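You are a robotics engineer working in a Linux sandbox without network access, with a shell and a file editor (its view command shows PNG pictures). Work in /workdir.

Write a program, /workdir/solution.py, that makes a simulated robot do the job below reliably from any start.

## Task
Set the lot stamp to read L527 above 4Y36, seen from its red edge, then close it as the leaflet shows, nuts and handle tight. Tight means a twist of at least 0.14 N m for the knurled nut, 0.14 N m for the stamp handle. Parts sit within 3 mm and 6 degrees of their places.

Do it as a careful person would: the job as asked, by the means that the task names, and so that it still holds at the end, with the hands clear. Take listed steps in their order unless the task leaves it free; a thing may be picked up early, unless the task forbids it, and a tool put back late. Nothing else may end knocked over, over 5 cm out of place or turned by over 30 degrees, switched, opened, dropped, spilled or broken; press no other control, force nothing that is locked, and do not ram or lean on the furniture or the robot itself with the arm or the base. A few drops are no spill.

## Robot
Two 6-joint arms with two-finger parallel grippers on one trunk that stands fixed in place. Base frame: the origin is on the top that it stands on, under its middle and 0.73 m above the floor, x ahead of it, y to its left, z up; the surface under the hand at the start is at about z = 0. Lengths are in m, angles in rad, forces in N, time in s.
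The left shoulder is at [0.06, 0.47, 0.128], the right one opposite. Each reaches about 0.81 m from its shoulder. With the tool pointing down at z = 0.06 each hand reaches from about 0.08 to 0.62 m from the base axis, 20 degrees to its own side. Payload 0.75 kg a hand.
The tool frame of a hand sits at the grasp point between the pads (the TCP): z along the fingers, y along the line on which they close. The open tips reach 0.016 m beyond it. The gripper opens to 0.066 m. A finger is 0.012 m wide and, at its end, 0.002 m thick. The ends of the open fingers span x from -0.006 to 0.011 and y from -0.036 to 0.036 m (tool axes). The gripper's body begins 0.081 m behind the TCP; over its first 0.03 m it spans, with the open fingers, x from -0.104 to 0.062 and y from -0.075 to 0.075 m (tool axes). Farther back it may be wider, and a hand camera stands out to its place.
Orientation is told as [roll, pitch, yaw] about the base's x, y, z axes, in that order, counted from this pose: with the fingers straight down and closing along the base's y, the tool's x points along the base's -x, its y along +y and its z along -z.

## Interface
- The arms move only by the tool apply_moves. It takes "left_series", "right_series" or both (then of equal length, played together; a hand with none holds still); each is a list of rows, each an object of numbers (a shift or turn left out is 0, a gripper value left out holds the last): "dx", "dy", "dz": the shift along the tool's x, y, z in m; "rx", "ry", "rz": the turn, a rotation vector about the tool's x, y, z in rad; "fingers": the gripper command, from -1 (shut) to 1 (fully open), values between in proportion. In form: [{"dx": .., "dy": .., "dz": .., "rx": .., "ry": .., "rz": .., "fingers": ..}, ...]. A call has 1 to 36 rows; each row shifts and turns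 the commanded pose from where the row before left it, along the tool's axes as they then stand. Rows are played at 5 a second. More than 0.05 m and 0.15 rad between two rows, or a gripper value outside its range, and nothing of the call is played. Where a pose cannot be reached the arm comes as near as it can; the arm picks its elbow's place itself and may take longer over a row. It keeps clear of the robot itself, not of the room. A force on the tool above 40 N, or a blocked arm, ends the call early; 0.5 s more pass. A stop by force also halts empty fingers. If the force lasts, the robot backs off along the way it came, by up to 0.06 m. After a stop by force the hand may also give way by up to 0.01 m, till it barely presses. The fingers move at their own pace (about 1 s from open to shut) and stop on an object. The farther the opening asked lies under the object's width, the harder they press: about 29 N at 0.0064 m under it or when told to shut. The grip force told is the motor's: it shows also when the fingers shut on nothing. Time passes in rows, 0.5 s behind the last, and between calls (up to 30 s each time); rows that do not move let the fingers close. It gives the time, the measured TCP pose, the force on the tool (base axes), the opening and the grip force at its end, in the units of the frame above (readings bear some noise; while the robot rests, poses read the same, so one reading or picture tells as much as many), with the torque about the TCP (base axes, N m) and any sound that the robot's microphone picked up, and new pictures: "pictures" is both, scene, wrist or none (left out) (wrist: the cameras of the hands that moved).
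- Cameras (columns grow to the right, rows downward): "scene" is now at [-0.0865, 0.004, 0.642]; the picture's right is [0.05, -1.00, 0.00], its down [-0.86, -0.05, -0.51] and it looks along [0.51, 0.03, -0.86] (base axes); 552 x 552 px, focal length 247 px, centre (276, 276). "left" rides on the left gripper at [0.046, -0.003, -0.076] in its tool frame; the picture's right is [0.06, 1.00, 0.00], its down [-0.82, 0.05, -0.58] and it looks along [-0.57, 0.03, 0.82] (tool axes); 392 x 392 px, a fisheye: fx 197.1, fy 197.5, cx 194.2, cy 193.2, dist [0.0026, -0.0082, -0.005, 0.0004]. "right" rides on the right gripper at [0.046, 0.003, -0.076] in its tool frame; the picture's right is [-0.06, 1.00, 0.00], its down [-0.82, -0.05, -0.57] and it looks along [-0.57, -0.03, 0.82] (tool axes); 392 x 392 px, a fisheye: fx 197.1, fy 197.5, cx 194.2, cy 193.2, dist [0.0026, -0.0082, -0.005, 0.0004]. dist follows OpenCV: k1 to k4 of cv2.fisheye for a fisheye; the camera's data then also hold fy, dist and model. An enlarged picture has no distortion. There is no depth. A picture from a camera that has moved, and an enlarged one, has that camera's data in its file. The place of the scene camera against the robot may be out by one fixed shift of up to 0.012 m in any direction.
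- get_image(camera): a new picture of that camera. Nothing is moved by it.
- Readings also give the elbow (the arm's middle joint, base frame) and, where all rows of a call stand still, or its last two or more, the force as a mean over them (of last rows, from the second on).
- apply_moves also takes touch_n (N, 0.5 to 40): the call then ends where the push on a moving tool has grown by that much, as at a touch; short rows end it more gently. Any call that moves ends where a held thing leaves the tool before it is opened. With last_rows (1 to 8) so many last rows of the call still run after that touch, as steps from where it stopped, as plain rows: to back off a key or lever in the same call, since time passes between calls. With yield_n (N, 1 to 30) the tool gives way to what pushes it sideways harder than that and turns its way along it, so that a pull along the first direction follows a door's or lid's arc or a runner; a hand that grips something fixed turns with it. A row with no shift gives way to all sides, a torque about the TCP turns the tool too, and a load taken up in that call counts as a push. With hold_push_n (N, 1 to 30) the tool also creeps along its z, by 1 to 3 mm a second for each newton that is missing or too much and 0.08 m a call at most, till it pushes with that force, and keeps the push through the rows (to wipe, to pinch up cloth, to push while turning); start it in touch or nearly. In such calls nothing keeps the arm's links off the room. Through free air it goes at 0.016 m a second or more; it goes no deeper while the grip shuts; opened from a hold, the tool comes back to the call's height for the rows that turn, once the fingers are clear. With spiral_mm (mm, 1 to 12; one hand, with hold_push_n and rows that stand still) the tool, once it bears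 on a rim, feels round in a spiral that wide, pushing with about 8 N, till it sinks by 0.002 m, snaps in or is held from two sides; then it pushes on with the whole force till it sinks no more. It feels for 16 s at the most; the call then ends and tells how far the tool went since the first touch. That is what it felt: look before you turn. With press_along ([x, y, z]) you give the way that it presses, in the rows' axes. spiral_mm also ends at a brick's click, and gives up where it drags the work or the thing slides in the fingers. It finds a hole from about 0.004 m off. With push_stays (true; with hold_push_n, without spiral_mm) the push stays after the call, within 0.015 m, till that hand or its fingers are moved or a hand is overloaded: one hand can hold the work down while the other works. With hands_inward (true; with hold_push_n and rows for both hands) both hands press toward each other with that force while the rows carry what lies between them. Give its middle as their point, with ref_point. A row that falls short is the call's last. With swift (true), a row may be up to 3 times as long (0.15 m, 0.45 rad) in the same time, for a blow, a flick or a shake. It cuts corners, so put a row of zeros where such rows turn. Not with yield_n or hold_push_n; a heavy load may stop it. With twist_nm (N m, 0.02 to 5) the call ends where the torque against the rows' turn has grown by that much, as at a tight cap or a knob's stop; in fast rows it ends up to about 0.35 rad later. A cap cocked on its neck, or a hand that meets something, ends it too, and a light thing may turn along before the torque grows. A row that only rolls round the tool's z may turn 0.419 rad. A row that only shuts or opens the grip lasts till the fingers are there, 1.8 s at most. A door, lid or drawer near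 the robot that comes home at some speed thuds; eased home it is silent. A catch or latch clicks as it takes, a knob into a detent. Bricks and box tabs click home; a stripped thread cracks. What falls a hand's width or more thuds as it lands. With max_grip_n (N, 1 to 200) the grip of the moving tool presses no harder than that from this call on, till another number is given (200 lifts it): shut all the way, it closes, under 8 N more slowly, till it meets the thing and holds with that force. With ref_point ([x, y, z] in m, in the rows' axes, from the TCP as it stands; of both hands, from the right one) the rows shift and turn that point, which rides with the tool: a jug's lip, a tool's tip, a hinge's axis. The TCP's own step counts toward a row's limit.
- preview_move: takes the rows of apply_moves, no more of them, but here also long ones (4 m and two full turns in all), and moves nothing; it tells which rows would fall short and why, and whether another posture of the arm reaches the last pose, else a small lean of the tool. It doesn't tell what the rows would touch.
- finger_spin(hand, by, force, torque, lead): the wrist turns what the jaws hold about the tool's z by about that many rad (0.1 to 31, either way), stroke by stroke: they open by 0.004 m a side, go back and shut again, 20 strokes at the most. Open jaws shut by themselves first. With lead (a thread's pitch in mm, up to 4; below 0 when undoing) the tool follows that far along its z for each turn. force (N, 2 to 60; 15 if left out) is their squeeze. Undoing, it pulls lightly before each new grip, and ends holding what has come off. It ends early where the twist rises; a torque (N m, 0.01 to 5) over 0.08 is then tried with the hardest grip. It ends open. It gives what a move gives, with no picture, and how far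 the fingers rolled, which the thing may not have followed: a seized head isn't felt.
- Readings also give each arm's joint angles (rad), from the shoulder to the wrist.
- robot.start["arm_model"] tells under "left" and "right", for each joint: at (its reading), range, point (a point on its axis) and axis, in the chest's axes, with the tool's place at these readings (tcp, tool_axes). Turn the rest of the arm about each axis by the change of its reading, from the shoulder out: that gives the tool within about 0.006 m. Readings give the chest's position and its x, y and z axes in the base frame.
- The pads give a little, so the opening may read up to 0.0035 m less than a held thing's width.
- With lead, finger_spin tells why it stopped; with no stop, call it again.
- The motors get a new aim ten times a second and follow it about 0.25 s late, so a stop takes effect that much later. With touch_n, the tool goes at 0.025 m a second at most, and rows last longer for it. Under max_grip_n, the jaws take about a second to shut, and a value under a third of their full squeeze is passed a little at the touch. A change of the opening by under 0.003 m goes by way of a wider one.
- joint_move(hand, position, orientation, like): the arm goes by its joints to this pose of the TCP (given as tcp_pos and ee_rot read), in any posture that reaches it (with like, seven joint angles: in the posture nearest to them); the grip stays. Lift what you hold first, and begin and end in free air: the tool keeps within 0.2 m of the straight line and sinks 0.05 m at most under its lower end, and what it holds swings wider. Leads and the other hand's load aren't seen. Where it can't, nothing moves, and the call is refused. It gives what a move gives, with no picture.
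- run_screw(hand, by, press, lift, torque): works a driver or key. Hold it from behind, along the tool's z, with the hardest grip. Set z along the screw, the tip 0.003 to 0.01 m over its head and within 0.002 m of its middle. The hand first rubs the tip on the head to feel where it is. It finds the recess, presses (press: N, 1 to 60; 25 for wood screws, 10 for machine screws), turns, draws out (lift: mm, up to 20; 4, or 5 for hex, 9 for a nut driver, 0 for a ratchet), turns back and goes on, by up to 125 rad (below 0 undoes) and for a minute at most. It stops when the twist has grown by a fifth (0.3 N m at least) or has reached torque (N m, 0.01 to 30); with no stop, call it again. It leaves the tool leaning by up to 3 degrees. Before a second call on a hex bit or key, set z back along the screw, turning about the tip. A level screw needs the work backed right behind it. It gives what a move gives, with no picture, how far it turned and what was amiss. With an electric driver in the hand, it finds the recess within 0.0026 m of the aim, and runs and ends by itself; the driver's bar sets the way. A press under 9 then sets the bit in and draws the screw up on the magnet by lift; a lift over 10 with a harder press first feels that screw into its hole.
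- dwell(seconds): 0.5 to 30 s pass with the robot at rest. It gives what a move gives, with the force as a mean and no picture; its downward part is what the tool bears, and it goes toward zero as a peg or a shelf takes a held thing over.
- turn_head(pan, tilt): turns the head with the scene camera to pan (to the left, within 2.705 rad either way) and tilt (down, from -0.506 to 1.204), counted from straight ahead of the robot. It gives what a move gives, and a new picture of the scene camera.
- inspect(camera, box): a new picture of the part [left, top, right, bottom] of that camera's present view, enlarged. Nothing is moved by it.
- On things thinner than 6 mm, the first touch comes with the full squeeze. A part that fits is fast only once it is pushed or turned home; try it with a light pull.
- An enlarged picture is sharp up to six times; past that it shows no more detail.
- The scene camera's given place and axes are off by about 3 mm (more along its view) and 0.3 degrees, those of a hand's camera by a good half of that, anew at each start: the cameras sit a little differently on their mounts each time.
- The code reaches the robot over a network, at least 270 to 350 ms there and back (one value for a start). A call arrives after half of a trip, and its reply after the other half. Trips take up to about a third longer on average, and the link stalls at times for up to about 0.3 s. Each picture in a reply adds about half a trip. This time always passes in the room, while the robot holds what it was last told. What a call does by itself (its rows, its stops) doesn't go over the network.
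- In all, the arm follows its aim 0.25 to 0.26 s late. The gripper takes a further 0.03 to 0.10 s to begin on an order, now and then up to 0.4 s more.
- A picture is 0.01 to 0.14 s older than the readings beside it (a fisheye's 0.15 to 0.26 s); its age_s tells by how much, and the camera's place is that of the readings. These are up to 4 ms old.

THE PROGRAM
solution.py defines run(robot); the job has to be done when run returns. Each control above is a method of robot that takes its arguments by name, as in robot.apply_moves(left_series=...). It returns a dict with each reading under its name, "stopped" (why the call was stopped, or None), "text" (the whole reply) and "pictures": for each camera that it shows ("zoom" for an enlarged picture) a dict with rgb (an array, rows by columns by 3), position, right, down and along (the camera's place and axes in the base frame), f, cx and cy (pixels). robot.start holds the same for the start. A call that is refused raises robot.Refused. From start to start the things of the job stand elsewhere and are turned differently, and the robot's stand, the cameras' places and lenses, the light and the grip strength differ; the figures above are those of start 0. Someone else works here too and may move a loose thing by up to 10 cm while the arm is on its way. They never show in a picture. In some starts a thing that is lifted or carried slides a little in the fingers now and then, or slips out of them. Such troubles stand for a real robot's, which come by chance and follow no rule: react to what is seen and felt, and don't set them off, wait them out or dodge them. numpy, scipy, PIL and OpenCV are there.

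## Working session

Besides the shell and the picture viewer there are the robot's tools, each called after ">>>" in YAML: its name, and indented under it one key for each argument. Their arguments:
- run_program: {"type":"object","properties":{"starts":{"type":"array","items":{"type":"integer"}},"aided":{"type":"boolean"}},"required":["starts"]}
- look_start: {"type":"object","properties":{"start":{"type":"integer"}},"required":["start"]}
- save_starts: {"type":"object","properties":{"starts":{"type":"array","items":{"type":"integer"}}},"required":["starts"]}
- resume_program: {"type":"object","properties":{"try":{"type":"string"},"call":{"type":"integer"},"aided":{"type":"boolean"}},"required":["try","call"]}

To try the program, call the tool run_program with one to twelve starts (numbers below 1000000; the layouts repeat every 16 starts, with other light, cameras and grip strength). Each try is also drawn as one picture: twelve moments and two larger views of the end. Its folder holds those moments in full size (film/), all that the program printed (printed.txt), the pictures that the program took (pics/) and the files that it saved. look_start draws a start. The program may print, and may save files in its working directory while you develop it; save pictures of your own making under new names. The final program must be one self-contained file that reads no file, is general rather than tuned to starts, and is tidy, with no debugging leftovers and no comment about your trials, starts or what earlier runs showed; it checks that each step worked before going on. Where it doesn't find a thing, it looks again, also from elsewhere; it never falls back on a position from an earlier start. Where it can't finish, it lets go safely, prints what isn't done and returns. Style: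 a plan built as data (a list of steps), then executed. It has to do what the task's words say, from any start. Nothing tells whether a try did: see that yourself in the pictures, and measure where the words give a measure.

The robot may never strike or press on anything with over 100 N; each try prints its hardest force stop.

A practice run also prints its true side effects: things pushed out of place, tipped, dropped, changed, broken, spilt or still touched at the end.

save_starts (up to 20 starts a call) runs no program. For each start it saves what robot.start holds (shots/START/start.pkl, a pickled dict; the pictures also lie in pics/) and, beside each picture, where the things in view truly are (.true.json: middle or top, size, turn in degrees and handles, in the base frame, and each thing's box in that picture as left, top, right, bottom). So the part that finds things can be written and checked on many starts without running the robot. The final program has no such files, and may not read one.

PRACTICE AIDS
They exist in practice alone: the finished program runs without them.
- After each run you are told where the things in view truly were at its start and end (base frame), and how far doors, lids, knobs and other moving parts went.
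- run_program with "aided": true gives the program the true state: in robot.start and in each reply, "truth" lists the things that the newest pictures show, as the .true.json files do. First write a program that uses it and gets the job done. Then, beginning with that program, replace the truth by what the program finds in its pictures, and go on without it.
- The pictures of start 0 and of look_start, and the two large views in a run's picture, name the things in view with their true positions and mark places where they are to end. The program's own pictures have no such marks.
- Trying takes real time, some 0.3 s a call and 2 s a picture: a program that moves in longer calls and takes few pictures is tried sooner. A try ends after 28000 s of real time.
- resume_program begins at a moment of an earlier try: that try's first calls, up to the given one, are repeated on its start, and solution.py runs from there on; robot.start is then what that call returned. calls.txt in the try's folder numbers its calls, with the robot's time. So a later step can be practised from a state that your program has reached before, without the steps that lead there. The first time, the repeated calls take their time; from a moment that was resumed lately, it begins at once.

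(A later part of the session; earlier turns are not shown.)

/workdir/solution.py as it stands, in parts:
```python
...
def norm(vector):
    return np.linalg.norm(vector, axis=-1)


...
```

>>> run_program:
  starts: [192,193,194,195,197,201,205,207,208,210,211,213]

```text
start 192: the program ran to its end; ended at 2235 s after 1123 calls; force stops 0; side effects: none; picture: runs/030_start192/film.png
truly, at the start (base frame, m): stamp frame middle [0.296, -0.077, 0.024], turned -46.0 degrees; two type middle [0.38, 0.283, 0.022], turned -36.0 degrees; three type middle [0.331, 0.077, 0.014], turned -153.0 degrees; four type middle [0.192, 0.238, 0.022], turned 20.0 degrees; five type middle [0.221, 0.457, 0.014], turned -58.0 degrees; six type middle [0.288, 0.16, 0.022], turned 75.0 degrees; seven type middle [0.284, 0.052, 0.014], turned -70.0 degrees; letter l type middle [0.46, 0.361, 0.022], turned -149.0 degrees; letter y type middle [0.463, 0.265, 0.022], turned -67.0 degrees; stamp back plate middle [0.369, -0.259, 0.024], turned -139.0 degrees; knurled nut middle [0.398, -0.474, 0.015], turned -42.0 degrees; knurled nut middle [0.412, -0.382, 0.015], turned 157.0 degrees; stamp handle middle [0.43, -0.057, 0.029], turned 72.0 degrees; nine type middle [0.333, 0.185, 0.022], turned -90.0 degrees; eight type middle [0.333, 0.245, 0.022], turned -90.0 degrees; lot stamp parts board middle [0.311, -0.353, 0.004], turned -91.0 degrees
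truly, at the end (base frame, m): stamp frame middle [0.298, -0.073, 0.024], turned -46.0 degrees; two type middle [0.323, -0.065, 0.015], turned -46.0 degrees; three type middle [0.292, -0.096, 0.015], turned -46.0 degrees; four type middle [0.259, -0.063, 0.015], turned -46.0 degrees; five type middle [0.307, -0.049, 0.015], turned -45.0 degrees; six type middle [0.307, -0.112, 0.015], turned -46.0 degrees; seven type middle [0.339, -0.081, 0.015], turned -46.0 degrees; letter y type middle [0.276, -0.079, 0.015], turned -46.0 degrees; stamp back plate middle [0.299, -0.072, 0.045], turned -45.0 degrees; knurled nut middle [0.342, -0.117, 0.041], turned -29.0 degrees; knurled nut middle [0.255, -0.028, 0.041], turned 143.0 degrees; stamp handle middle [0.298, -0.072, 0.078], turned 57.0 degrees; lot stamp parts board middle [0.311, -0.353, 0.004], turned -91.0 degrees; letter m type middle [0.248, 0.305, 0.022], turned -90.0 degrees; blue jersey middle [0.091, -0.84, 0.022], its own corners (two of the hem, then the upper outer ends) [[0.141, -0.817, 0.003], [0.087, -0.846, 0.002], [0.059, -0.778, 0.001], [0.135, -0.955, 0.002]], the middle of its top edge [0.046, -0.875, 0.002], 22% lying open; lot stamp parts board middle [0.333, 0.275, 0.007], turned -90.0 degrees
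Could not set the 2: the type 2 is not where it was.
The stamp is set and closed.

start 193: the program ran to its end; ended at 2271 s after 1117 calls; force stops 0; side effects: none; picture: runs/030_start193/film.png
truly, at the start (base frame, m): stamp frame middle [0.175, -0.047, 0.024], turned 52.0 degrees; two type middle [0.455, 0.051, 0.014], turned -44.0 degrees; three type middle [0.187, 0.293, 0.009], turned 165.0 degrees; four type middle [0.432, 0.368, 0.022], turned -9.0 degrees; five type middle [0.269, 0.399, 0.022], turned 156.0 degrees; six type middle [0.133, 0.196, 0.014], turned 14.0 degrees; seven type middle [0.52, 0.343, 0.022], turned -103.0 degrees; letter l type middle [0.286, 0.117, 0.014], turned 103.0 degrees; letter y type middle [0.206, 0.078, 0.014], turned 90.0 degrees; stamp back plate middle [0.218, -0.309, 0.023], turned -33.0 degrees; knurled nut middle [0.418, -0.33, 0.015], turned -75.0 degrees; knurled nut middle [0.476, -0.057, 0.007], turned -57.0 degrees; stamp handle middle [0.133, -0.182, 0.029], turned 89.0 degrees; nine type middle [0.383, 0.235, 0.022], turned -90.0 degrees; lot stamp parts board middle [0.383, -0.305, 0.004], turned -90.0 degrees; eight type middle [0.383, 0.295, 0.022], turned -90.0 degrees
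truly, at the end (base frame, m): stamp frame middle [0.174, -0.046, 0.024], turned 50.0 degrees; three type middle [0.197, -0.051, 0.015], turned 50.0 degrees; four type middle [0.168, -0.085, 0.015], turned 49.0 degrees; five type middle [0.149, -0.039, 0.015], turned 50.0 degrees; six type middle [0.212, -0.033, 0.015], turned 50.0 degrees; seven type middle [0.179, -0.005, 0.015], turned 50.0 degrees; letter l type middle [0.134, -0.057, 0.015], turned 50.0 degrees; letter y type middle [0.182, -0.067, 0.015], turned 50.0 degrees; stamp back plate middle [0.173, -0.045, 0.045], turned 50.0 degrees; knurled nut middle [0.213, 0.002, 0.042], turned 0.0 degrees; knurled nut middle [0.133, -0.092, 0.041], turned -49.0 degrees; stamp handle middle [0.173, -0.045, 0.078], turned 64.0 degrees; letter m type middle [0.298, 0.355, 0.022], turned -90.0 degrees; blue jersey middle [0.141, -0.79, 0.022], its own corners (two of the hem, then the upper outer ends) [[0.191, -0.767, 0.003], [0.137, -0.796, 0.002], [0.109, -0.728, 0.001], [0.185, -0.905, 0.002]], the middle of its top edge [0.096, -0.825, 0.002], 22% lying open; lot stamp parts board middle [0.383, 0.325, 0.007], turned -90.0 degrees; eight type middle [0.383, 0.295, 0.022], turned -90.0 degrees
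Could not set the Y: the type Y is not where it was.
The stamp is set and closed.

start 194: the program ran to its end; ended at 2186 s after 1092 calls; force stops 0; side effects: none; picture: runs/030_start194/film.png
truly, at the start (base frame, m): stamp frame middle [0.369, -0.019, 0.024], turned -92.0 degrees; two type middle [0.365, 0.518, 0.014], turned 99.0 degrees; three type middle [0.178, 0.244, 0.014], turned 2.0 degrees; four type middle [0.449, 0.048, 0.014], turned -114.0 degrees; five type middle [0.569, 0.325, 0.014], turned 89.0 degrees; six type middle [0.197, 0.182, 0.014], turned -82.0 degrees; seven type middle [0.099, 0.299, 0.014], turned -49.0 degrees; letter l type middle [0.419, 0.099, 0.014], turned 19.0 degrees; letter y type middle [0.675, 0.315, 0.014], turned -151.0 degrees; stamp back plate middle [0.287, -0.266, 0.024], turned -79.0 degrees; knurled nut middle [0.248, -0.131, 0.007], turned 116.0 degrees; knurled nut middle [0.429, -0.25, 0.015], turned 69.0 degrees; stamp handle middle [0.266, -0.507, 0.029], turned -129.0 degrees; lot stamp parts board middle [0.383, -0.305, 0.004], turned -90.0 degrees; nine type middle [0.383, 0.235, 0.022], turned -90.0 degrees; lot stamp leaflet middle [0.633, 0.01, 0.133], turned -90.0 degrees
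truly, at the end (base frame, m): stamp frame middle [0.372, -0.02, 0.024], turned -95.0 degrees; two type middle [0.394, -0.034, 0.015], turned -95.0 degrees; three type middle [0.351, -0.029, 0.015], turned -95.0 degrees; four type middle [0.355, 0.016, 0.015], turned -95.0 degrees; five type middle [0.396, -0.011, 0.015], turned -95.0 degrees; six type middle [0.348, -0.052, 0.015], turned -96.0 degrees; seven type middle [0.392, -0.056, 0.015], turned -95.0 degrees; letter l type middle [0.399, 0.012, 0.015], turned -96.0 degrees; stamp back plate middle [0.374, -0.019, 0.045], turned 84.0 degrees; knurled nut middle [0.379, 0.042, 0.041], turned -10.0 degrees; knurled nut middle [0.367, -0.082, 0.041], turned 65.0 degrees; stamp handle middle [0.374, -0.019, 0.078], turned 61.0 degrees; blue jersey middle [0.142, -0.79, 0.022], its own corners (two of the hem, then the upper outer ends) [[0.192, -0.767, 0.003], [0.138, -0.796, 0.002], [0.109, -0.728, 0.001], [0.185, -0.905, 0.002]], the middle of its top edge [0.096, -0.825, 0.002], 22% lying open; letter m type middle [0.298, 0.355, 0.022], turned -90.0 degrees; lot stamp parts board middle [0.383, 0.325, 0.007], turned -90.0 degrees; eight type middle [0.383, 0.295, 0.022], turned -90.0 degrees
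The stamp is set and closed.

start 195: the program ran to its end; ended at 2353 s after 1196 calls; force stops 0; side effects: none; picture: runs/030_start195/film.png
truly, at the start (base frame, m): stamp frame middle [0.427, 0.096, 0.024], turned -61.0 degrees; two type middle [0.327, 0.214, 0.014], turned 140.0 degrees; three type middle [0.497, 0.364, 0.022], turned 125.0 degrees; four type middle [0.346, 0.42, 0.022], turned -110.0 degrees; five type middle [0.313, 0.577, 0.014], turned -23.0 degrees; six type middle [0.275, 0.542, 0.011], turned -173.0 degrees; seven type middle [0.508, 0.552, 0.014], turned -157.0 degrees; letter l type middle [0.441, 0.376, 0.022], turned -87.0 degrees; letter y type middle [0.27, 0.064, 0.014], turned 170.0 degrees; stamp back plate middle [0.447, -0.208, 0.024], turned 84.0 degrees; knurled nut middle [0.223, 0.008, 0.007], turned 169.0 degrees; knurled nut middle [0.124, -0.257, 0.007], turned 47.0 degrees; stamp handle middle [0.468, -0.396, 0.029], turned 65.0 degrees; lot stamp parts board middle [0.347, -0.192, 0.004], turned -81.0 degrees; nine type middle [0.383, 0.285, 0.022], turned -90.0 degrees; lot stamp leaflet middle [0.633, 0.06, 0.133], turned -90.0 degrees
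truly, at the end (base frame, m): stamp frame middle [0.413, 0.118, 0.024], turned -65.0 degrees; two type middle [0.44, 0.117, 0.015], turned -65.0 degrees; three type middle [0.4, 0.098, 0.015], turned -65.0 degrees; four type middle [0.38, 0.14, 0.015], turned -65.0 degrees; five type middle [0.43, 0.137, 0.015], turned -65.0 degrees; six type middle [0.409, 0.077, 0.015], turned -65.0 degrees; letter y type middle [0.39, 0.119, 0.015], turned -65.0 degrees; stamp back plate middle [0.415, 0.117, 0.045], turned -65.0 degrees; knurled nut middle [0.388, 0.174, 0.041], turned 6.0 degrees; knurled nut middle [0.441, 0.062, 0.041], turned 72.0 degrees; stamp handle middle [0.415, 0.117, 0.078], turned 136.0 degrees; letter m type middle [0.298, 0.405, 0.022], turned -90.0 degrees; blue jersey middle [0.141, -0.74, 0.022], its own corners (two of the hem, then the upper outer ends) [[0.191, -0.717, 0.003], [0.137, -0.746, 0.002], [0.109, -0.678, 0.001], [0.185, -0.855, 0.002]], the middle of its top edge [0.096, -0.775, 0.002], 22% lying open; lot stamp parts board middle [0.383, 0.375, 0.007], turned -90.0 degrees; eight type middle [0.383, 0.345, 0.022], turned -90.0 degrees; nine type middle [0.383, 0.285, 0.022], turned -90.0 degrees
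Could not put on the back plate: the right arm stopped in row 16 (right hand): the held thing left the tool; the commanded pose is now the measured one.
The stamp is set and closed.

start 197: the program ran to its end; ended at 2061 s after 1044 calls; force stops 0; side effects: none; picture: runs/030_start197/film.png
truly, at the start (base frame, m): stamp frame middle [0.159, -0.067, 0.024], turned -29.0 degrees; two type middle [0.382, 0.361, 0.022], turned -64.0 degrees; three type middle [0.411, 0.49, 0.014], turned 97.0 degrees; four type middle [0.359, 0.408, 0.022], turned 176.0 degrees; five type middle [0.107, 0.141, 0.014], turned 77.0 degrees; six type middle [0.308, 0.492, 0.014], turned -32.0 degrees; seven type middle [0.217, 0.254, 0.022], turned 15.0 degrees; letter l type middle [0.453, 0.441, 0.014], turned 42.0 degrees; letter y type middle [0.406, 0.076, 0.014], turned 141.0 degrees; stamp back plate middle [0.227, -0.272, 0.024], turned -94.0 degrees; knurled nut middle [0.397, -0.075, 0.007], turned -170.0 degrees; knurled nut middle [0.435, -0.032, 0.007], turned -115.0 degrees; stamp handle middle [0.382, -0.402, 0.037], turned 102.0 degrees; nine type middle [0.333, 0.185, 0.022], turned -90.0 degrees; eight type middle [0.333, 0.245, 0.022], turned -90.0 degrees; lot stamp parts board middle [0.333, 0.275, 0.007], turned -90.0 degrees
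truly, at the end (base frame, m): stamp frame middle [0.178, -0.061, 0.024], turned -31.0 degrees; two type middle [0.199, -0.047, 0.015], turned -31.0 degrees; three type middle [0.177, -0.084, 0.015], turned -31.0 degrees; four type middle [0.138, -0.061, 0.015], turned -31.0 degrees; six type middle [0.196, -0.097, 0.015], turned -31.0 degrees; seven type middle [0.219, -0.059, 0.015], turned -31.0 degrees; letter l type middle [0.16, -0.024, 0.015], turned -31.0 degrees; letter y type middle [0.157, -0.073, 0.015], turned -31.0 degrees; stamp back plate middle [0.179, -0.06, 0.045], turned -31.0 degrees; knurled nut middle [0.125, -0.028, 0.041], turned 106.0 degrees; knurled nut middle [0.232, -0.092, 0.041], turned -119.0 degrees; stamp handle middle [0.179, -0.06, 0.078], turned 167.0 degrees; lot stamp parts board middle [0.329, -0.38, 0.004], turned -89.0 degrees; letter m type middle [0.248, 0.305, 0.022], turned -90.0 degrees; blue jersey middle [0.091, -0.84, 0.022], its own corners (two of the hem, then the upper outer ends) [[0.141, -0.817, 0.003], [0.087, -0.846, 0.002], [0.059, -0.778, 0.001], [0.135, -0.955, 0.002]], the middle of its top edge [0.046, -0.875, 0.002], 22% lying open; lot stamp parts board middle [0.333, 0.275, 0.007], turned -90.0 degrees
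The stamp is set and closed.

start 201: the program ran to its end; ended at 2588 s after 1283 calls; force stops 0; side effects: none; picture: runs/030_start201/film.png
truly, at the start (base frame, m): stamp frame middle [0.217, 0.12, 0.024], turned -128.0 degrees; two type middle [0.466, 0.373, 0.022], turned 36.0 degrees; three type middle [0.384, 0.561, 0.014], turned -109.0 degrees; four type middle [0.372, 0.324, 0.022], turned -43.0 degrees; five type middle [0.397, 0.082, 0.014], turned -40.0 degrees; six type middle [0.366, 0.164, 0.014], turned -2.0 degrees; seven type middle [0.358, 0.203, 0.011], turned -180.0 degrees; letter l type middle [0.22, 0.274, 0.022], turned 136.0 degrees; letter y type middle [0.54, 0.416, 0.014], turned -98.0 degrees; stamp back plate middle [0.249, -0.368, 0.024], turned -141.0 degrees; knurled nut middle [0.213, -0.233, 0.015], turned 80.0 degrees; knurled nut middle [0.355, -0.063, 0.007], turned 92.0 degrees; stamp handle middle [0.254, -0.094, 0.029], turned -111.0 degrees; eight type middle [0.333, 0.345, 0.022], turned -90.0 degrees; nine type middle [0.333, 0.285, 0.022], turned -90.0 degrees; lot stamp parts board middle [0.333, 0.375, 0.007], turned -90.0 degrees
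truly, at the end (base frame, m): stamp frame middle [0.218, 0.121, 0.024], turned -133.0 degrees; two type middle [0.227, 0.096, 0.015], turned -134.0 degrees; three type middle [0.196, 0.126, 0.015], turned -133.0 degrees; four type middle [0.227, 0.16, 0.015], turned -133.0 degrees; five type middle [0.243, 0.113, 0.015], turned -133.0 degrees; six type middle [0.18, 0.109, 0.015], turned -133.0 degrees; seven type middle [0.211, 0.08, 0.015], turned -134.0 degrees; letter l type middle [0.259, 0.129, 0.015], turned -133.0 degrees; letter y type middle [0.211, 0.143, 0.015], turned -133.0 degrees; stamp back plate middle [0.219, 0.119, 0.045], turned -134.0 degrees; knurled nut middle [0.177, 0.074, 0.041], turned 96.0 degrees; knurled nut middle [0.262, 0.165, 0.041], turned -14.0 degrees; stamp handle middle [0.219, 0.12, 0.078], turned -141.0 degrees; letter m type middle [0.248, 0.405, 0.022], turned -90.0 degrees; blue jersey middle [0.092, -0.74, 0.022], its own corners (two of the hem, then the upper outer ends) [[0.142, -0.717, 0.003], [0.088, -0.746, 0.002], [0.059, -0.678, 0.001], [0.135, -0.855, 0.002]], the middle of its top edge [0.046, -0.775, 0.002], 22% lying open; lot stamp parts board middle [0.333, 0.375, 0.007], turned -90.0 degrees
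Could not set the 5: the type 5 is not where it was.
Could not set the 7: the type is not where it was.
Could not set the 7: the type is not where it was.
The stamp is set and closed.

start 205: the program ran to its end; ended at 2139 s after 1048 calls; force stops 0; side effects: none; picture: runs/030_start205/film.png
truly, at the start (base frame, m): stamp frame middle [0.157, 0.027, 0.024], turned 99.0 degrees; two type middle [0.406, 0.505, 0.011], turned 31.0 degrees; three type middle [0.387, 0.537, 0.014], turned -59.0 degrees; four type middle [0.339, 0.326, 0.022], turned 83.0 degrees; five type middle [0.421, 0.064, 0.014], turned 160.0 degrees; six type middle [0.337, 0.122, 0.014], turned -47.0 degrees; seven type middle [0.527, 0.267, 0.022], turned 113.0 degrees; letter l type middle [0.247, 0.331, 0.022], turned -159.0 degrees; letter y type middle [0.331, 0.501, 0.009], turned -75.0 degrees; stamp back plate middle [0.293, -0.178, 0.024], turned -17.0 degrees; knurled nut middle [0.477, 0.048, 0.007], turned -178.0 degrees; knurled nut middle [0.346, -0.373, 0.015], turned -157.0 degrees; stamp handle middle [0.294, -0.348, 0.037], turned -61.0 degrees; nine type middle [0.383, 0.235, 0.022], turned -90.0 degrees; eight type middle [0.383, 0.295, 0.022], turned -90.0 degrees; letter m type middle [0.298, 0.355, 0.022], turned -90.0 degrees
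truly, at the end (base frame, m): stamp frame middle [0.158, 0.026, 0.024], turned 99.0 degrees; two type middle [0.133, 0.034, 0.015], turned 99.0 degrees; three type middle [0.177, 0.04, 0.015], turned 99.0 degrees; four type middle [0.183, -0.006, 0.015], turned 99.0 degrees; six type middle [0.174, 0.063, 0.015], turned 99.0 degrees; seven type middle [0.13, 0.056, 0.015], turned 99.0 degrees; letter l type middle [0.14, -0.012, 0.015], turned 98.0 degrees; letter y type middle [0.18, 0.017, 0.015], turned 99.0 degrees; stamp back plate middle [0.157, 0.026, 0.045], turned -81.0 degrees; knurled nut middle [0.166, -0.036, 0.041], turned -154.0 degrees; knurled nut middle [0.147, 0.087, 0.041], turned -162.0 degrees; stamp handle middle [0.157, 0.026, 0.078], turned -37.0 degrees; blue jersey middle [0.142, -0.79, 0.022], its own corners (two of the hem, then the upper outer ends) [[0.192, -0.767, 0.003], [0.138, -0.796, 0.002], [0.109, -0.728, 0.001], [0.185, -0.905, 0.002]], the middle of its top edge [0.096, -0.825, 0.002], 22% lying open; letter m type middle [0.298, 0.355, 0.022], turned -90.0 degrees; lot stamp parts board middle [0.383, 0.325, 0.007], turned -90.0 degrees; eight type middle [0.383, 0.295, 0.022], turned -90.0 degrees
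The stamp is set and closed.

start 207: the program ran to its end; ended at 2326 s after 1162 calls; force stops 0; side effects: none; picture: runs/030_start207/film.png
truly, at the start (base frame, m): stamp frame middle [0.168, -0.112, 0.024], turned -173.0 degrees; two type middle [0.029, 0.201, 0.014], turned 101.0 degrees; three type middle [0.067, 0.13, 0.014], turned 81.0 degrees; four type middle [0.402, -0.063, 0.014], turned -100.0 degrees; five type middle [0.34, -0.058, 0.014], turned -36.0 degrees; six type middle [0.28, 0.073, 0.014], turned 54.0 degrees; seven type middle [0.231, 0.175, 0.022], turned 149.0 degrees; letter l type middle [0.423, 0.266, 0.022], turned -116.0 degrees; letter y type middle [0.223, 0.111, 0.014], turned -11.0 degrees; stamp back plate middle [0.201, -0.473, 0.024], turned 84.0 degrees; knurled nut middle [0.365, 0.071, 0.007], turned 97.0 degrees; knurled nut middle [0.321, -0.007, 0.007], turned 110.0 degrees; stamp handle middle [0.189, -0.261, 0.037], turned -133.0 degrees; nine type middle [0.283, 0.185, 0.022], turned -90.0 degrees; lot stamp leaflet middle [0.533, -0.04, 0.133], turned -90.0 degrees; lot stamp parts board middle [0.271, -0.388, 0.004], turned -93.0 degrees
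truly, at the end (base frame, m): stamp frame middle [0.168, -0.112, 0.024], turned -174.0 degrees; two type middle [0.159, -0.136, 0.015], turned -174.0 degrees; three type middle [0.154, -0.092, 0.015], turned -174.0 degrees; four type middle [0.2, -0.088, 0.015], turned -174.0 degrees; five type middle [0.181, -0.134, 0.015], turned -174.0 degrees; six type middle [0.132, -0.095, 0.015], turned -174.0 degrees; seven type middle [0.136, -0.138, 0.015], turned -174.0 degrees; letter l type middle [0.205, -0.131, 0.015], turned -174.0 degrees; letter y type middle [0.178, -0.09, 0.015], turned -174.0 degrees; stamp back plate middle [0.169, -0.113, 0.045], turned 6.0 degrees; knurled nut middle [0.106, -0.12, 0.041], turned 98.0 degrees; knurled nut middle [0.23, -0.107, 0.041], turned 20.0 degrees; stamp handle middle [0.169, -0.113, 0.078], turned -141.0 degrees; lot stamp parts board middle [0.271, -0.388, 0.004], turned -93.0 degrees; letter m type middle [0.198, 0.305, 0.022], turned -90.0 degrees; carton of grey buttons middle [0.597, -0.585, 0.495], turned -92.0 degrees
Could not put on the back plate: the back plate sits badly in the fingers.
The stamp is set and closed.

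start 208: the program ran to its end; ended at 2156 s after 1137 calls; force stops 0; side effects: none; picture: runs/030_start208/film.png
truly, at the start (base frame, m): stamp frame middle [0.296, -0.077, 0.024], turned -46.0 degrees; two type middle [0.38, 0.283, 0.022], turned -36.0 degrees; three type middle [0.331, 0.077, 0.014], turned -153.0 degrees; four type middle [0.192, 0.238, 0.022], turned 20.0 degrees; five type middle [0.221, 0.457, 0.014], turned -58.0 degrees; six type middle [0.288, 0.16, 0.022], turned 75.0 degrees; seven type middle [0.284, 0.052, 0.014], turned -70.0 degrees; letter l type middle [0.46, 0.361, 0.022], turned -149.0 degrees; letter y type middle [0.463, 0.265, 0.022], turned -67.0 degrees; stamp back plate middle [0.369, -0.259, 0.024], turned -139.0 degrees; knurled nut middle [0.398, -0.474, 0.015], turned -42.0 degrees; knurled nut middle [0.412, -0.382, 0.015], turned 157.0 degrees; stamp handle middle [0.43, -0.057, 0.029], turned 72.0 degrees; nine type middle [0.333, 0.185, 0.022], turned -90.0 degrees; eight type middle [0.333, 0.245, 0.022], turned -90.0 degrees; lot stamp parts board middle [0.311, -0.353, 0.004], turned -91.0 degrees
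truly, at the end (base frame, m): stamp frame middle [0.298, -0.072, 0.024], turned -48.0 degrees; two type middle [0.324, -0.064, 0.015], turned -48.0 degrees; three type middle [0.291, -0.094, 0.015], turned -47.0 degrees; four type middle [0.26, -0.06, 0.015], turned -48.0 degrees; five type middle [0.308, -0.048, 0.015], turned -48.0 degrees; six type middle [0.307, -0.111, 0.015], turned -48.0 degrees; seven type middle [0.339, -0.081, 0.015], turned -48.0 degrees; letter y type middle [0.275, -0.077, 0.015], turned -47.0 degrees; stamp back plate middle [0.3, -0.071, 0.045], turned -47.0 degrees; knurled nut middle [0.341, -0.117, 0.041], turned -27.0 degrees; knurled nut middle [0.257, -0.025, 0.041], turned 95.0 degrees; stamp handle middle [0.3, -0.071, 0.078], turned 70.0 degrees; lot stamp parts board middle [0.311, -0.353, 0.004], turned -92.0 degrees; letter m type middle [0.248, 0.305, 0.022], turned -90.0 degrees; blue jersey middle [0.091, -0.84, 0.022], its own corners (two of the hem, then the upper outer ends) [[0.141, -0.817, 0.003], [0.087, -0.846, 0.002], [0.059, -0.778, 0.001], [0.135, -0.955, 0.002]], the middle of its top edge [0.046, -0.875, 0.002], 22% lying open; lot stamp parts board middle [0.333, 0.275, 0.007], turned -90.0 degrees
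Could not set the 2: the type 2 is not where it was.
The stamp is set and closed.

start 210: the program ran to its end; ended at 2357 s after 1143 calls; force stops 0; side effects: none; picture: runs/030_start210/film.png
truly, at the start (base frame, m): stamp frame middle [0.369, -0.019, 0.024], turned -92.0 degrees; two type middle [0.365, 0.517, 0.014], turned 99.0 degrees; three type middle [0.178, 0.244, 0.014], turned 2.0 degrees; four type middle [0.449, 0.048, 0.014], turned -114.0 degrees; five type middle [0.569, 0.325, 0.014], turned 89.0 degrees; six type middle [0.197, 0.182, 0.014], turned -82.0 degrees; seven type middle [0.1, 0.299, 0.014], turned -49.0 degrees; letter l type middle [0.419, 0.099, 0.014], turned 19.0 degrees; letter y type middle [0.675, 0.315, 0.014], turned -151.0 degrees; stamp back plate middle [0.287, -0.266, 0.024], turned -79.0 degrees; knurled nut middle [0.247, -0.131, 0.007], turned 116.0 degrees; knurled nut middle [0.429, -0.25, 0.015], turned 69.0 degrees; stamp handle middle [0.266, -0.507, 0.029], turned -129.0 degrees; lot stamp parts board middle [0.383, -0.305, 0.004], turned -90.0 degrees; nine type middle [0.383, 0.235, 0.022], turned -90.0 degrees; lot stamp leaflet middle [0.633, 0.01, 0.133], turned -90.0 degrees
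truly, at the end (base frame, m): stamp frame middle [0.372, -0.019, 0.024], turned -95.0 degrees; two type middle [0.395, -0.032, 0.015], turned -96.0 degrees; three type middle [0.35, -0.029, 0.015], turned -95.0 degrees; four type middle [0.355, 0.017, 0.015], turned -95.0 degrees; five type middle [0.396, -0.01, 0.015], turned -95.0 degrees; six type middle [0.348, -0.051, 0.015], turned -96.0 degrees; seven type middle [0.392, -0.056, 0.015], turned -96.0 degrees; letter l type middle [0.398, 0.013, 0.015], turned -96.0 degrees; stamp back plate middle [0.374, -0.018, 0.045], turned 84.0 degrees; knurled nut middle [0.38, 0.043, 0.041], turned 18.0 degrees; knurled nut middle [0.368, -0.081, 0.041], turned 84.0 degrees; stamp handle middle [0.374, -0.018, 0.078], turned 61.0 degrees; blue jersey middle [0.141, -0.79, 0.022], its own corners (two of the hem, then the upper outer ends) [[0.191, -0.767, 0.003], [0.137, -0.796, 0.002], [0.109, -0.728, 0.001], [0.185, -0.905, 0.002]], the middle of its top edge [0.096, -0.825, 0.002], 22% lying open; letter m type middle [0.298, 0.355, 0.022], turned -90.0 degrees; lot stamp parts board middle [0.383, 0.325, 0.007], turned -90.0 degrees; eight type middle [0.383, 0.295, 0.022], turned -90.0 degrees
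The stamp is set and closed.

start 211: the program ran to its end; ended at 2136 s after 1096 calls; force stops 0; side effects: none; picture: runs/030_start211/film.png
truly, at the start (base frame, m): stamp frame middle [0.427, 0.097, 0.024], turned -61.0 degrees; two type middle [0.327, 0.214, 0.014], turned 140.0 degrees; three type middle [0.497, 0.364, 0.022], turned 125.0 degrees; four type middle [0.346, 0.42, 0.022], turned -110.0 degrees; five type middle [0.313, 0.577, 0.014], turned -23.0 degrees; six type middle [0.275, 0.543, 0.011], turned -173.0 degrees; seven type middle [0.508, 0.552, 0.014], turned -156.0 degrees; letter l type middle [0.441, 0.376, 0.022], turned -87.0 degrees; letter y type middle [0.27, 0.064, 0.014], turned 170.0 degrees; stamp back plate middle [0.447, -0.208, 0.024], turned 84.0 degrees; knurled nut middle [0.223, 0.008, 0.007], turned 169.0 degrees; knurled nut middle [0.124, -0.257, 0.007], turned 47.0 degrees; stamp handle middle [0.468, -0.396, 0.029], turned 65.0 degrees; nine type middle [0.383, 0.285, 0.022], turned -90.0 degrees; lot stamp parts board middle [0.347, -0.192, 0.004], turned -81.0 degrees; eight type middle [0.383, 0.345, 0.022], turned -90.0 degrees
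truly, at the end (base frame, m): stamp frame middle [0.415, 0.116, 0.024], turned -63.0 degrees; two type middle [0.441, 0.115, 0.015], turned -63.0 degrees; three type middle [0.402, 0.096, 0.015], turned -63.0 degrees; four type middle [0.382, 0.137, 0.015], turned -63.0 degrees; five type middle [0.431, 0.136, 0.015], turned -63.0 degrees; six type middle [0.413, 0.075, 0.015], turned -63.0 degrees; letter y type middle [0.392, 0.116, 0.015], turned -63.0 degrees; stamp back plate middle [0.416, 0.115, 0.045], turned -62.0 degrees; knurled nut middle [0.388, 0.171, 0.041], turned 96.0 degrees; knurled nut middle [0.444, 0.061, 0.041], turned 18.0 degrees; stamp handle middle [0.416, 0.115, 0.078], turned 138.0 degrees; letter m type middle [0.298, 0.405, 0.022], turned -90.0 degrees; blue jersey middle [0.142, -0.74, 0.022], its own corners (two of the hem, then the upper outer ends) [[0.192, -0.717, 0.003], [0.138, -0.746, 0.002], [0.109, -0.678, 0.001], [0.185, -0.855, 0.002]], the middle of its top edge [0.096, -0.775, 0.002], 22% lying open; lot stamp parts board middle [0.383, 0.375, 0.007], turned -90.0 degrees; eight type middle [0.383, 0.345, 0.022], turned -90.0 degrees; nine type middle [0.383, 0.285, 0.022], turned -90.0 degrees
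The stamp is set and closed.

start 213: the program ran to its end; ended at 2225 s after 1127 calls; force stops 0; side effects: none; picture: runs/030_start213/film.png
truly, at the start (base frame, m): stamp frame middle [0.159, -0.067, 0.024], turned -29.0 degrees; two type middle [0.382, 0.361, 0.022], turned -64.0 degrees; three type middle [0.411, 0.49, 0.014], turned 97.0 degrees; four type middle [0.359, 0.408, 0.022], turned 176.0 degrees; five type middle [0.107, 0.141, 0.014], turned 77.0 degrees; six type middle [0.308, 0.492, 0.014], turned -32.0 degrees; seven type middle [0.217, 0.254, 0.022], turned 15.0 degrees; letter l type middle [0.453, 0.441, 0.014], turned 42.0 degrees; letter y type middle [0.406, 0.076, 0.014], turned 141.0 degrees; stamp back plate middle [0.227, -0.272, 0.024], turned -94.0 degrees; knurled nut middle [0.397, -0.075, 0.007], turned -170.0 degrees; knurled nut middle [0.435, -0.032, 0.007], turned -115.0 degrees; stamp handle middle [0.382, -0.402, 0.037], turned 102.0 degrees; nine type middle [0.333, 0.185, 0.022], turned -90.0 degrees; eight type middle [0.333, 0.245, 0.022], turned -90.0 degrees; lot stamp parts board middle [0.333, 0.275, 0.007], turned -90.0 degrees
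truly, at the end (base frame, m): stamp frame middle [0.182, -0.06, 0.024], turned -33.0 degrees; two type middle [0.204, -0.046, 0.015], turned -33.0 degrees; three type middle [0.181, -0.083, 0.015], turned -33.0 degrees; four type middle [0.143, -0.058, 0.015], turned -33.0 degrees; five type middle [0.185, -0.034, 0.015], turned -33.0 degrees; six type middle [0.2, -0.095, 0.015], turned -33.0 degrees; seven type middle [0.224, -0.058, 0.015], turned -33.0 degrees; letter l type middle [0.166, -0.021, 0.015], turned -32.0 degrees; letter y type middle [0.162, -0.071, 0.015], turned -33.0 degrees; stamp back plate middle [0.184, -0.058, 0.045], turned -33.0 degrees; knurled nut middle [0.131, -0.025, 0.041], turned 128.0 degrees; knurled nut middle [0.235, -0.092, 0.041], turned -123.0 degrees; stamp handle middle [0.184, -0.058, 0.078], turned -172.0 degrees; lot stamp parts board middle [0.329, -0.38, 0.004], turned -89.0 degrees; letter m type middle [0.248, 0.305, 0.022], turned -90.0 degrees; blue jersey middle [0.091, -0.84, 0.022], its own corners (two of the hem, then the upper outer ends) [[0.141, -0.817, 0.003], [0.087, -0.846, 0.002], [0.059, -0.778, 0.001], [0.135, -0.955, 0.002]], the middle of its top edge [0.046, -0.875, 0.002], 22% lying open
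Could not run the second nut down: the nut is not where it was.
The stamp is set and closed.
```

```bash
cd /workdir && python3 - <<'E'
import numpy as np
D={192:"F 298 -73 -46;2 323 -65 -46;3 292 -96 -46;4 259 -63 -46;5 307 -49 -45;6 307 -112 -46;7 339 -81 -46;Y 276 -79 -46;P 299 -72 -45;N 342 -117 0;N 255 -28 0;H 298 -72 0",
193:"F 174 -46 50;3 197 -51 50;4 168 -85 49;5 149 -39 50;6 212 -33 50;7 179 -5 50;L 134 -57 50;Y 182 -67 50;P 173 -45 50;N 213 2 0;N 133 -92 0;H 173 -45 0",
194:"F 372 -20 -95;2 394 -34 -95;3 351 -29 -95;4 355 16 -95;5 396 -11 -95;6 348 -52 -96;7 392 -56 -95;L 399 12 -96;P 374 -19 84;N 379 42 0;N 367 -82 0;H 374 -19 0",
195:"F 413 118 -65;2 440 117 -65;3 400 98 -65;4 380 140 -65;5 430 137 -65;6 409 77 -65;Y 390 119 -65;P 415 117 -65;N 388 174 0;N 441 62 0;H 415 117 0",
197:"F 178 -61 -31;2 199 -47 -31;3 177 -84 -31;4 138 -61 -31;6 196 -97 -31;7 219 -59 -31;L 160 -24 -31;Y 157 -73 -31;P 179 -60 -31;N 125 -28 0;N 232 -92 0;H 179 -60 0",
201:"F 218 121 -133;2 227 96 -134;3 196 126 -133;4 227 160 -133;5 243 113 -133;6 180 109 -133;7 211 80 -134;L 259 129 -133;Y 211 143 -133;P 219 119 -134;N 177 74 0;N 262 165 0;H 219 120 0",
205:"F 158 26 99;2 133 34 99;3 177 40 99;4 183 -6 99;6 174 63 99;7 130 56 99;L 140 -12 98;Y 180 17 99;P 157 26 -81;N 166 -36 0;N 147 87 0;H 157 26 0",
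207:"F 168 -112 -174;2 159 -136 -174;3 154 -92 -174;4 200 -88 -174;5 181 -134 -174;6 132 -95 -174;7 136 -138 -174;L 205 -131 -174;Y 178 -90 -174;P 169 -113 6;N 106 -120 0;N 230 -107 0;H 169 -113 0",
208:"F 298 -72 -48;2 324 -64 -48;3 291 -94 -47;4 260 -60 -48;5 308 -48 -48;6 307 -111 -48;7 339 -81 -48;Y 275 -77 -47;P 300 -71 -47;N 341 -117 0;N 257 -25 0;H 300 -71 0",
210:"F 372 -19 -95;2 395 -32 -96;3 350 -29 -95;4 355 17 -95;5 396 -10 -95;6 348 -51 -96;7 392 -56 -96;L 398 13 -96;P 374 -18 84;N 380 43 0;N 368 -81 0;H 374 -18 0",
211:"F 415 116 -63;2 441 115 -63;3 402 96 -63;4 382 137 -63;5 431 136 -63;6 413 75 -63;Y 392 116 -63;P 416 115 -62;N 388 171 0;N 444 61 0;H 416 115 0",
213:"F 182 -60 -33;2 204 -46 -33;3 181 -83 -33;4 143 -58 -33;5 185 -34 -33;6 200 -95 -33;7 224 -58 -33;L 166 -21 -32;Y 162 -71 -33;P 184 -58 -33;N 131 -25 0;N 235 -92 0;H 184 -58 0"}
W={s:[(x,y)] for s,(x,y) in zip("L5274Y36",[(x,y) for y in(22,-22) for x in(-34.5,-11.5,11.5,34.5)])}
W.update(P=[(0,0)],H=[(0,0)],N=[(-62,0),(62,0)])
for k,t in D.items():
    R=[r.split() for r in t.split(';')];fx,fy,fa=map(float,R[0][1:]);c,s=np.cos(np.radians(fa)),np.sin(np.radians(fa));e=[];a=[]
    for n,x,y,w in R[1:]:
        d=np.array([float(x)-fx,float(y)-fy]);l=np.array([c*d[0]+s*d[1],-s*d[0]+c*d[1]-1.45])
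        e.append(min(np.linalg.norm(l-p) for p in W[n]))
        if n not in'NH':m=180 if n=='P' else 360;a.append(abs((float(w)-fa+m/2)%m-m/2))
    print(k,'worst %.1f mm, %.0f deg'%(max(e),max(a)))
E
cmp solution.py runs/030_start213/solution.py && echo same as tried; grep -nE "open\(|pickle|truth|LOG|import (os|sys)" solution.py; wc -l solution.py
```

```text
192 worst 1.1 mm, 1 deg
193 worst 1.1 mm, 1 deg
194 worst 1.3 mm, 1 deg
195 worst 1.8 mm, 0 deg
197 worst 1.2 mm, 0 deg
201 worst 1.3 mm, 1 deg
205 worst 1.3 mm, 1 deg
207 worst 1.0 mm, 0 deg
208 worst 1.2 mm, 1 deg
210 worst 1.3 mm, 1 deg
211 worst 1.7 mm, 1 deg
213 worst 1.4 mm, 1 deg
same as tried
2136 solution.py
```

View /workdir/runs/030_start195/film.png

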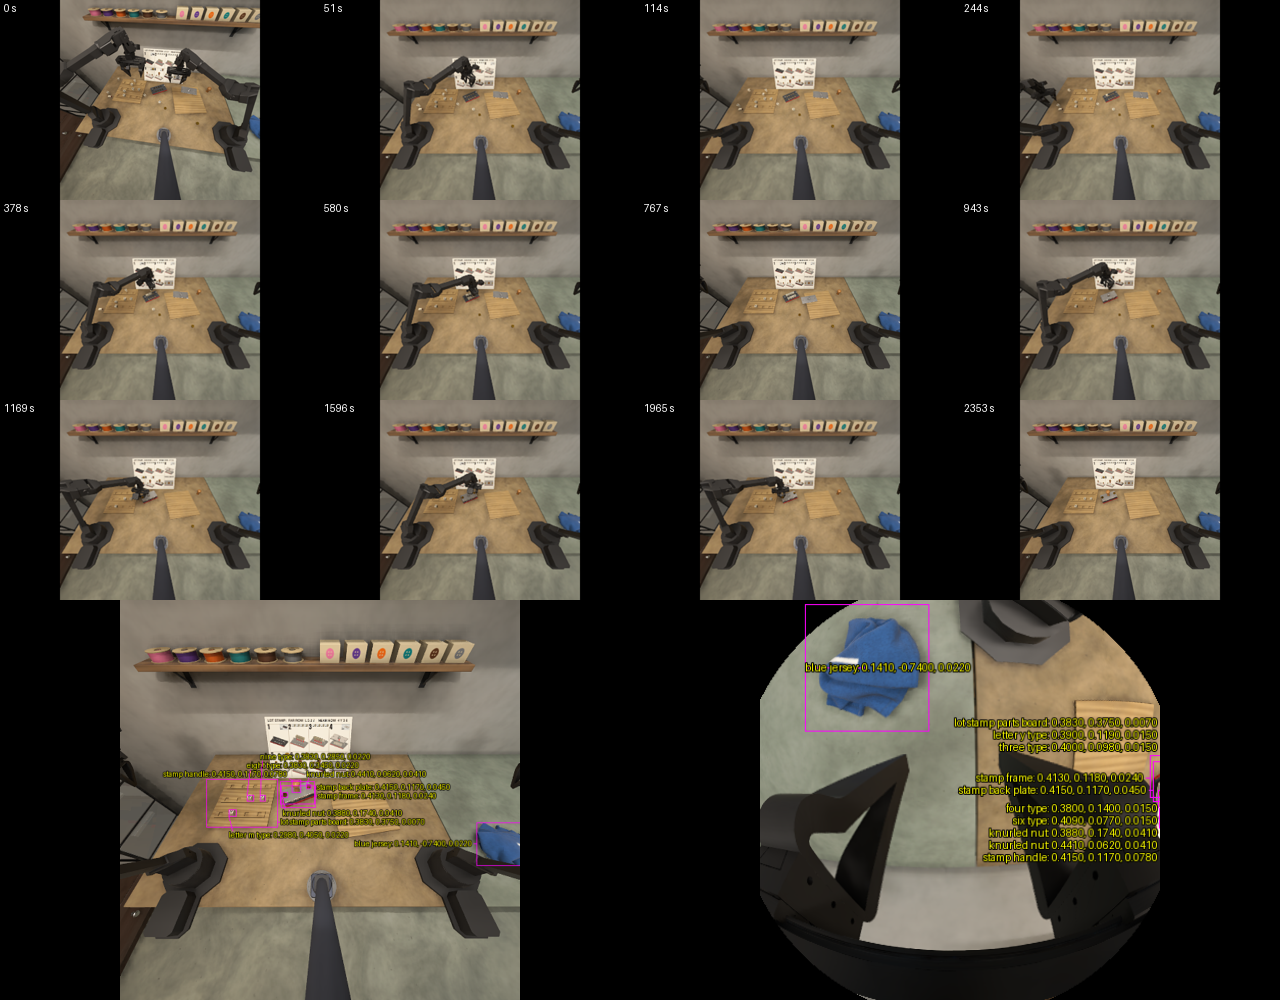

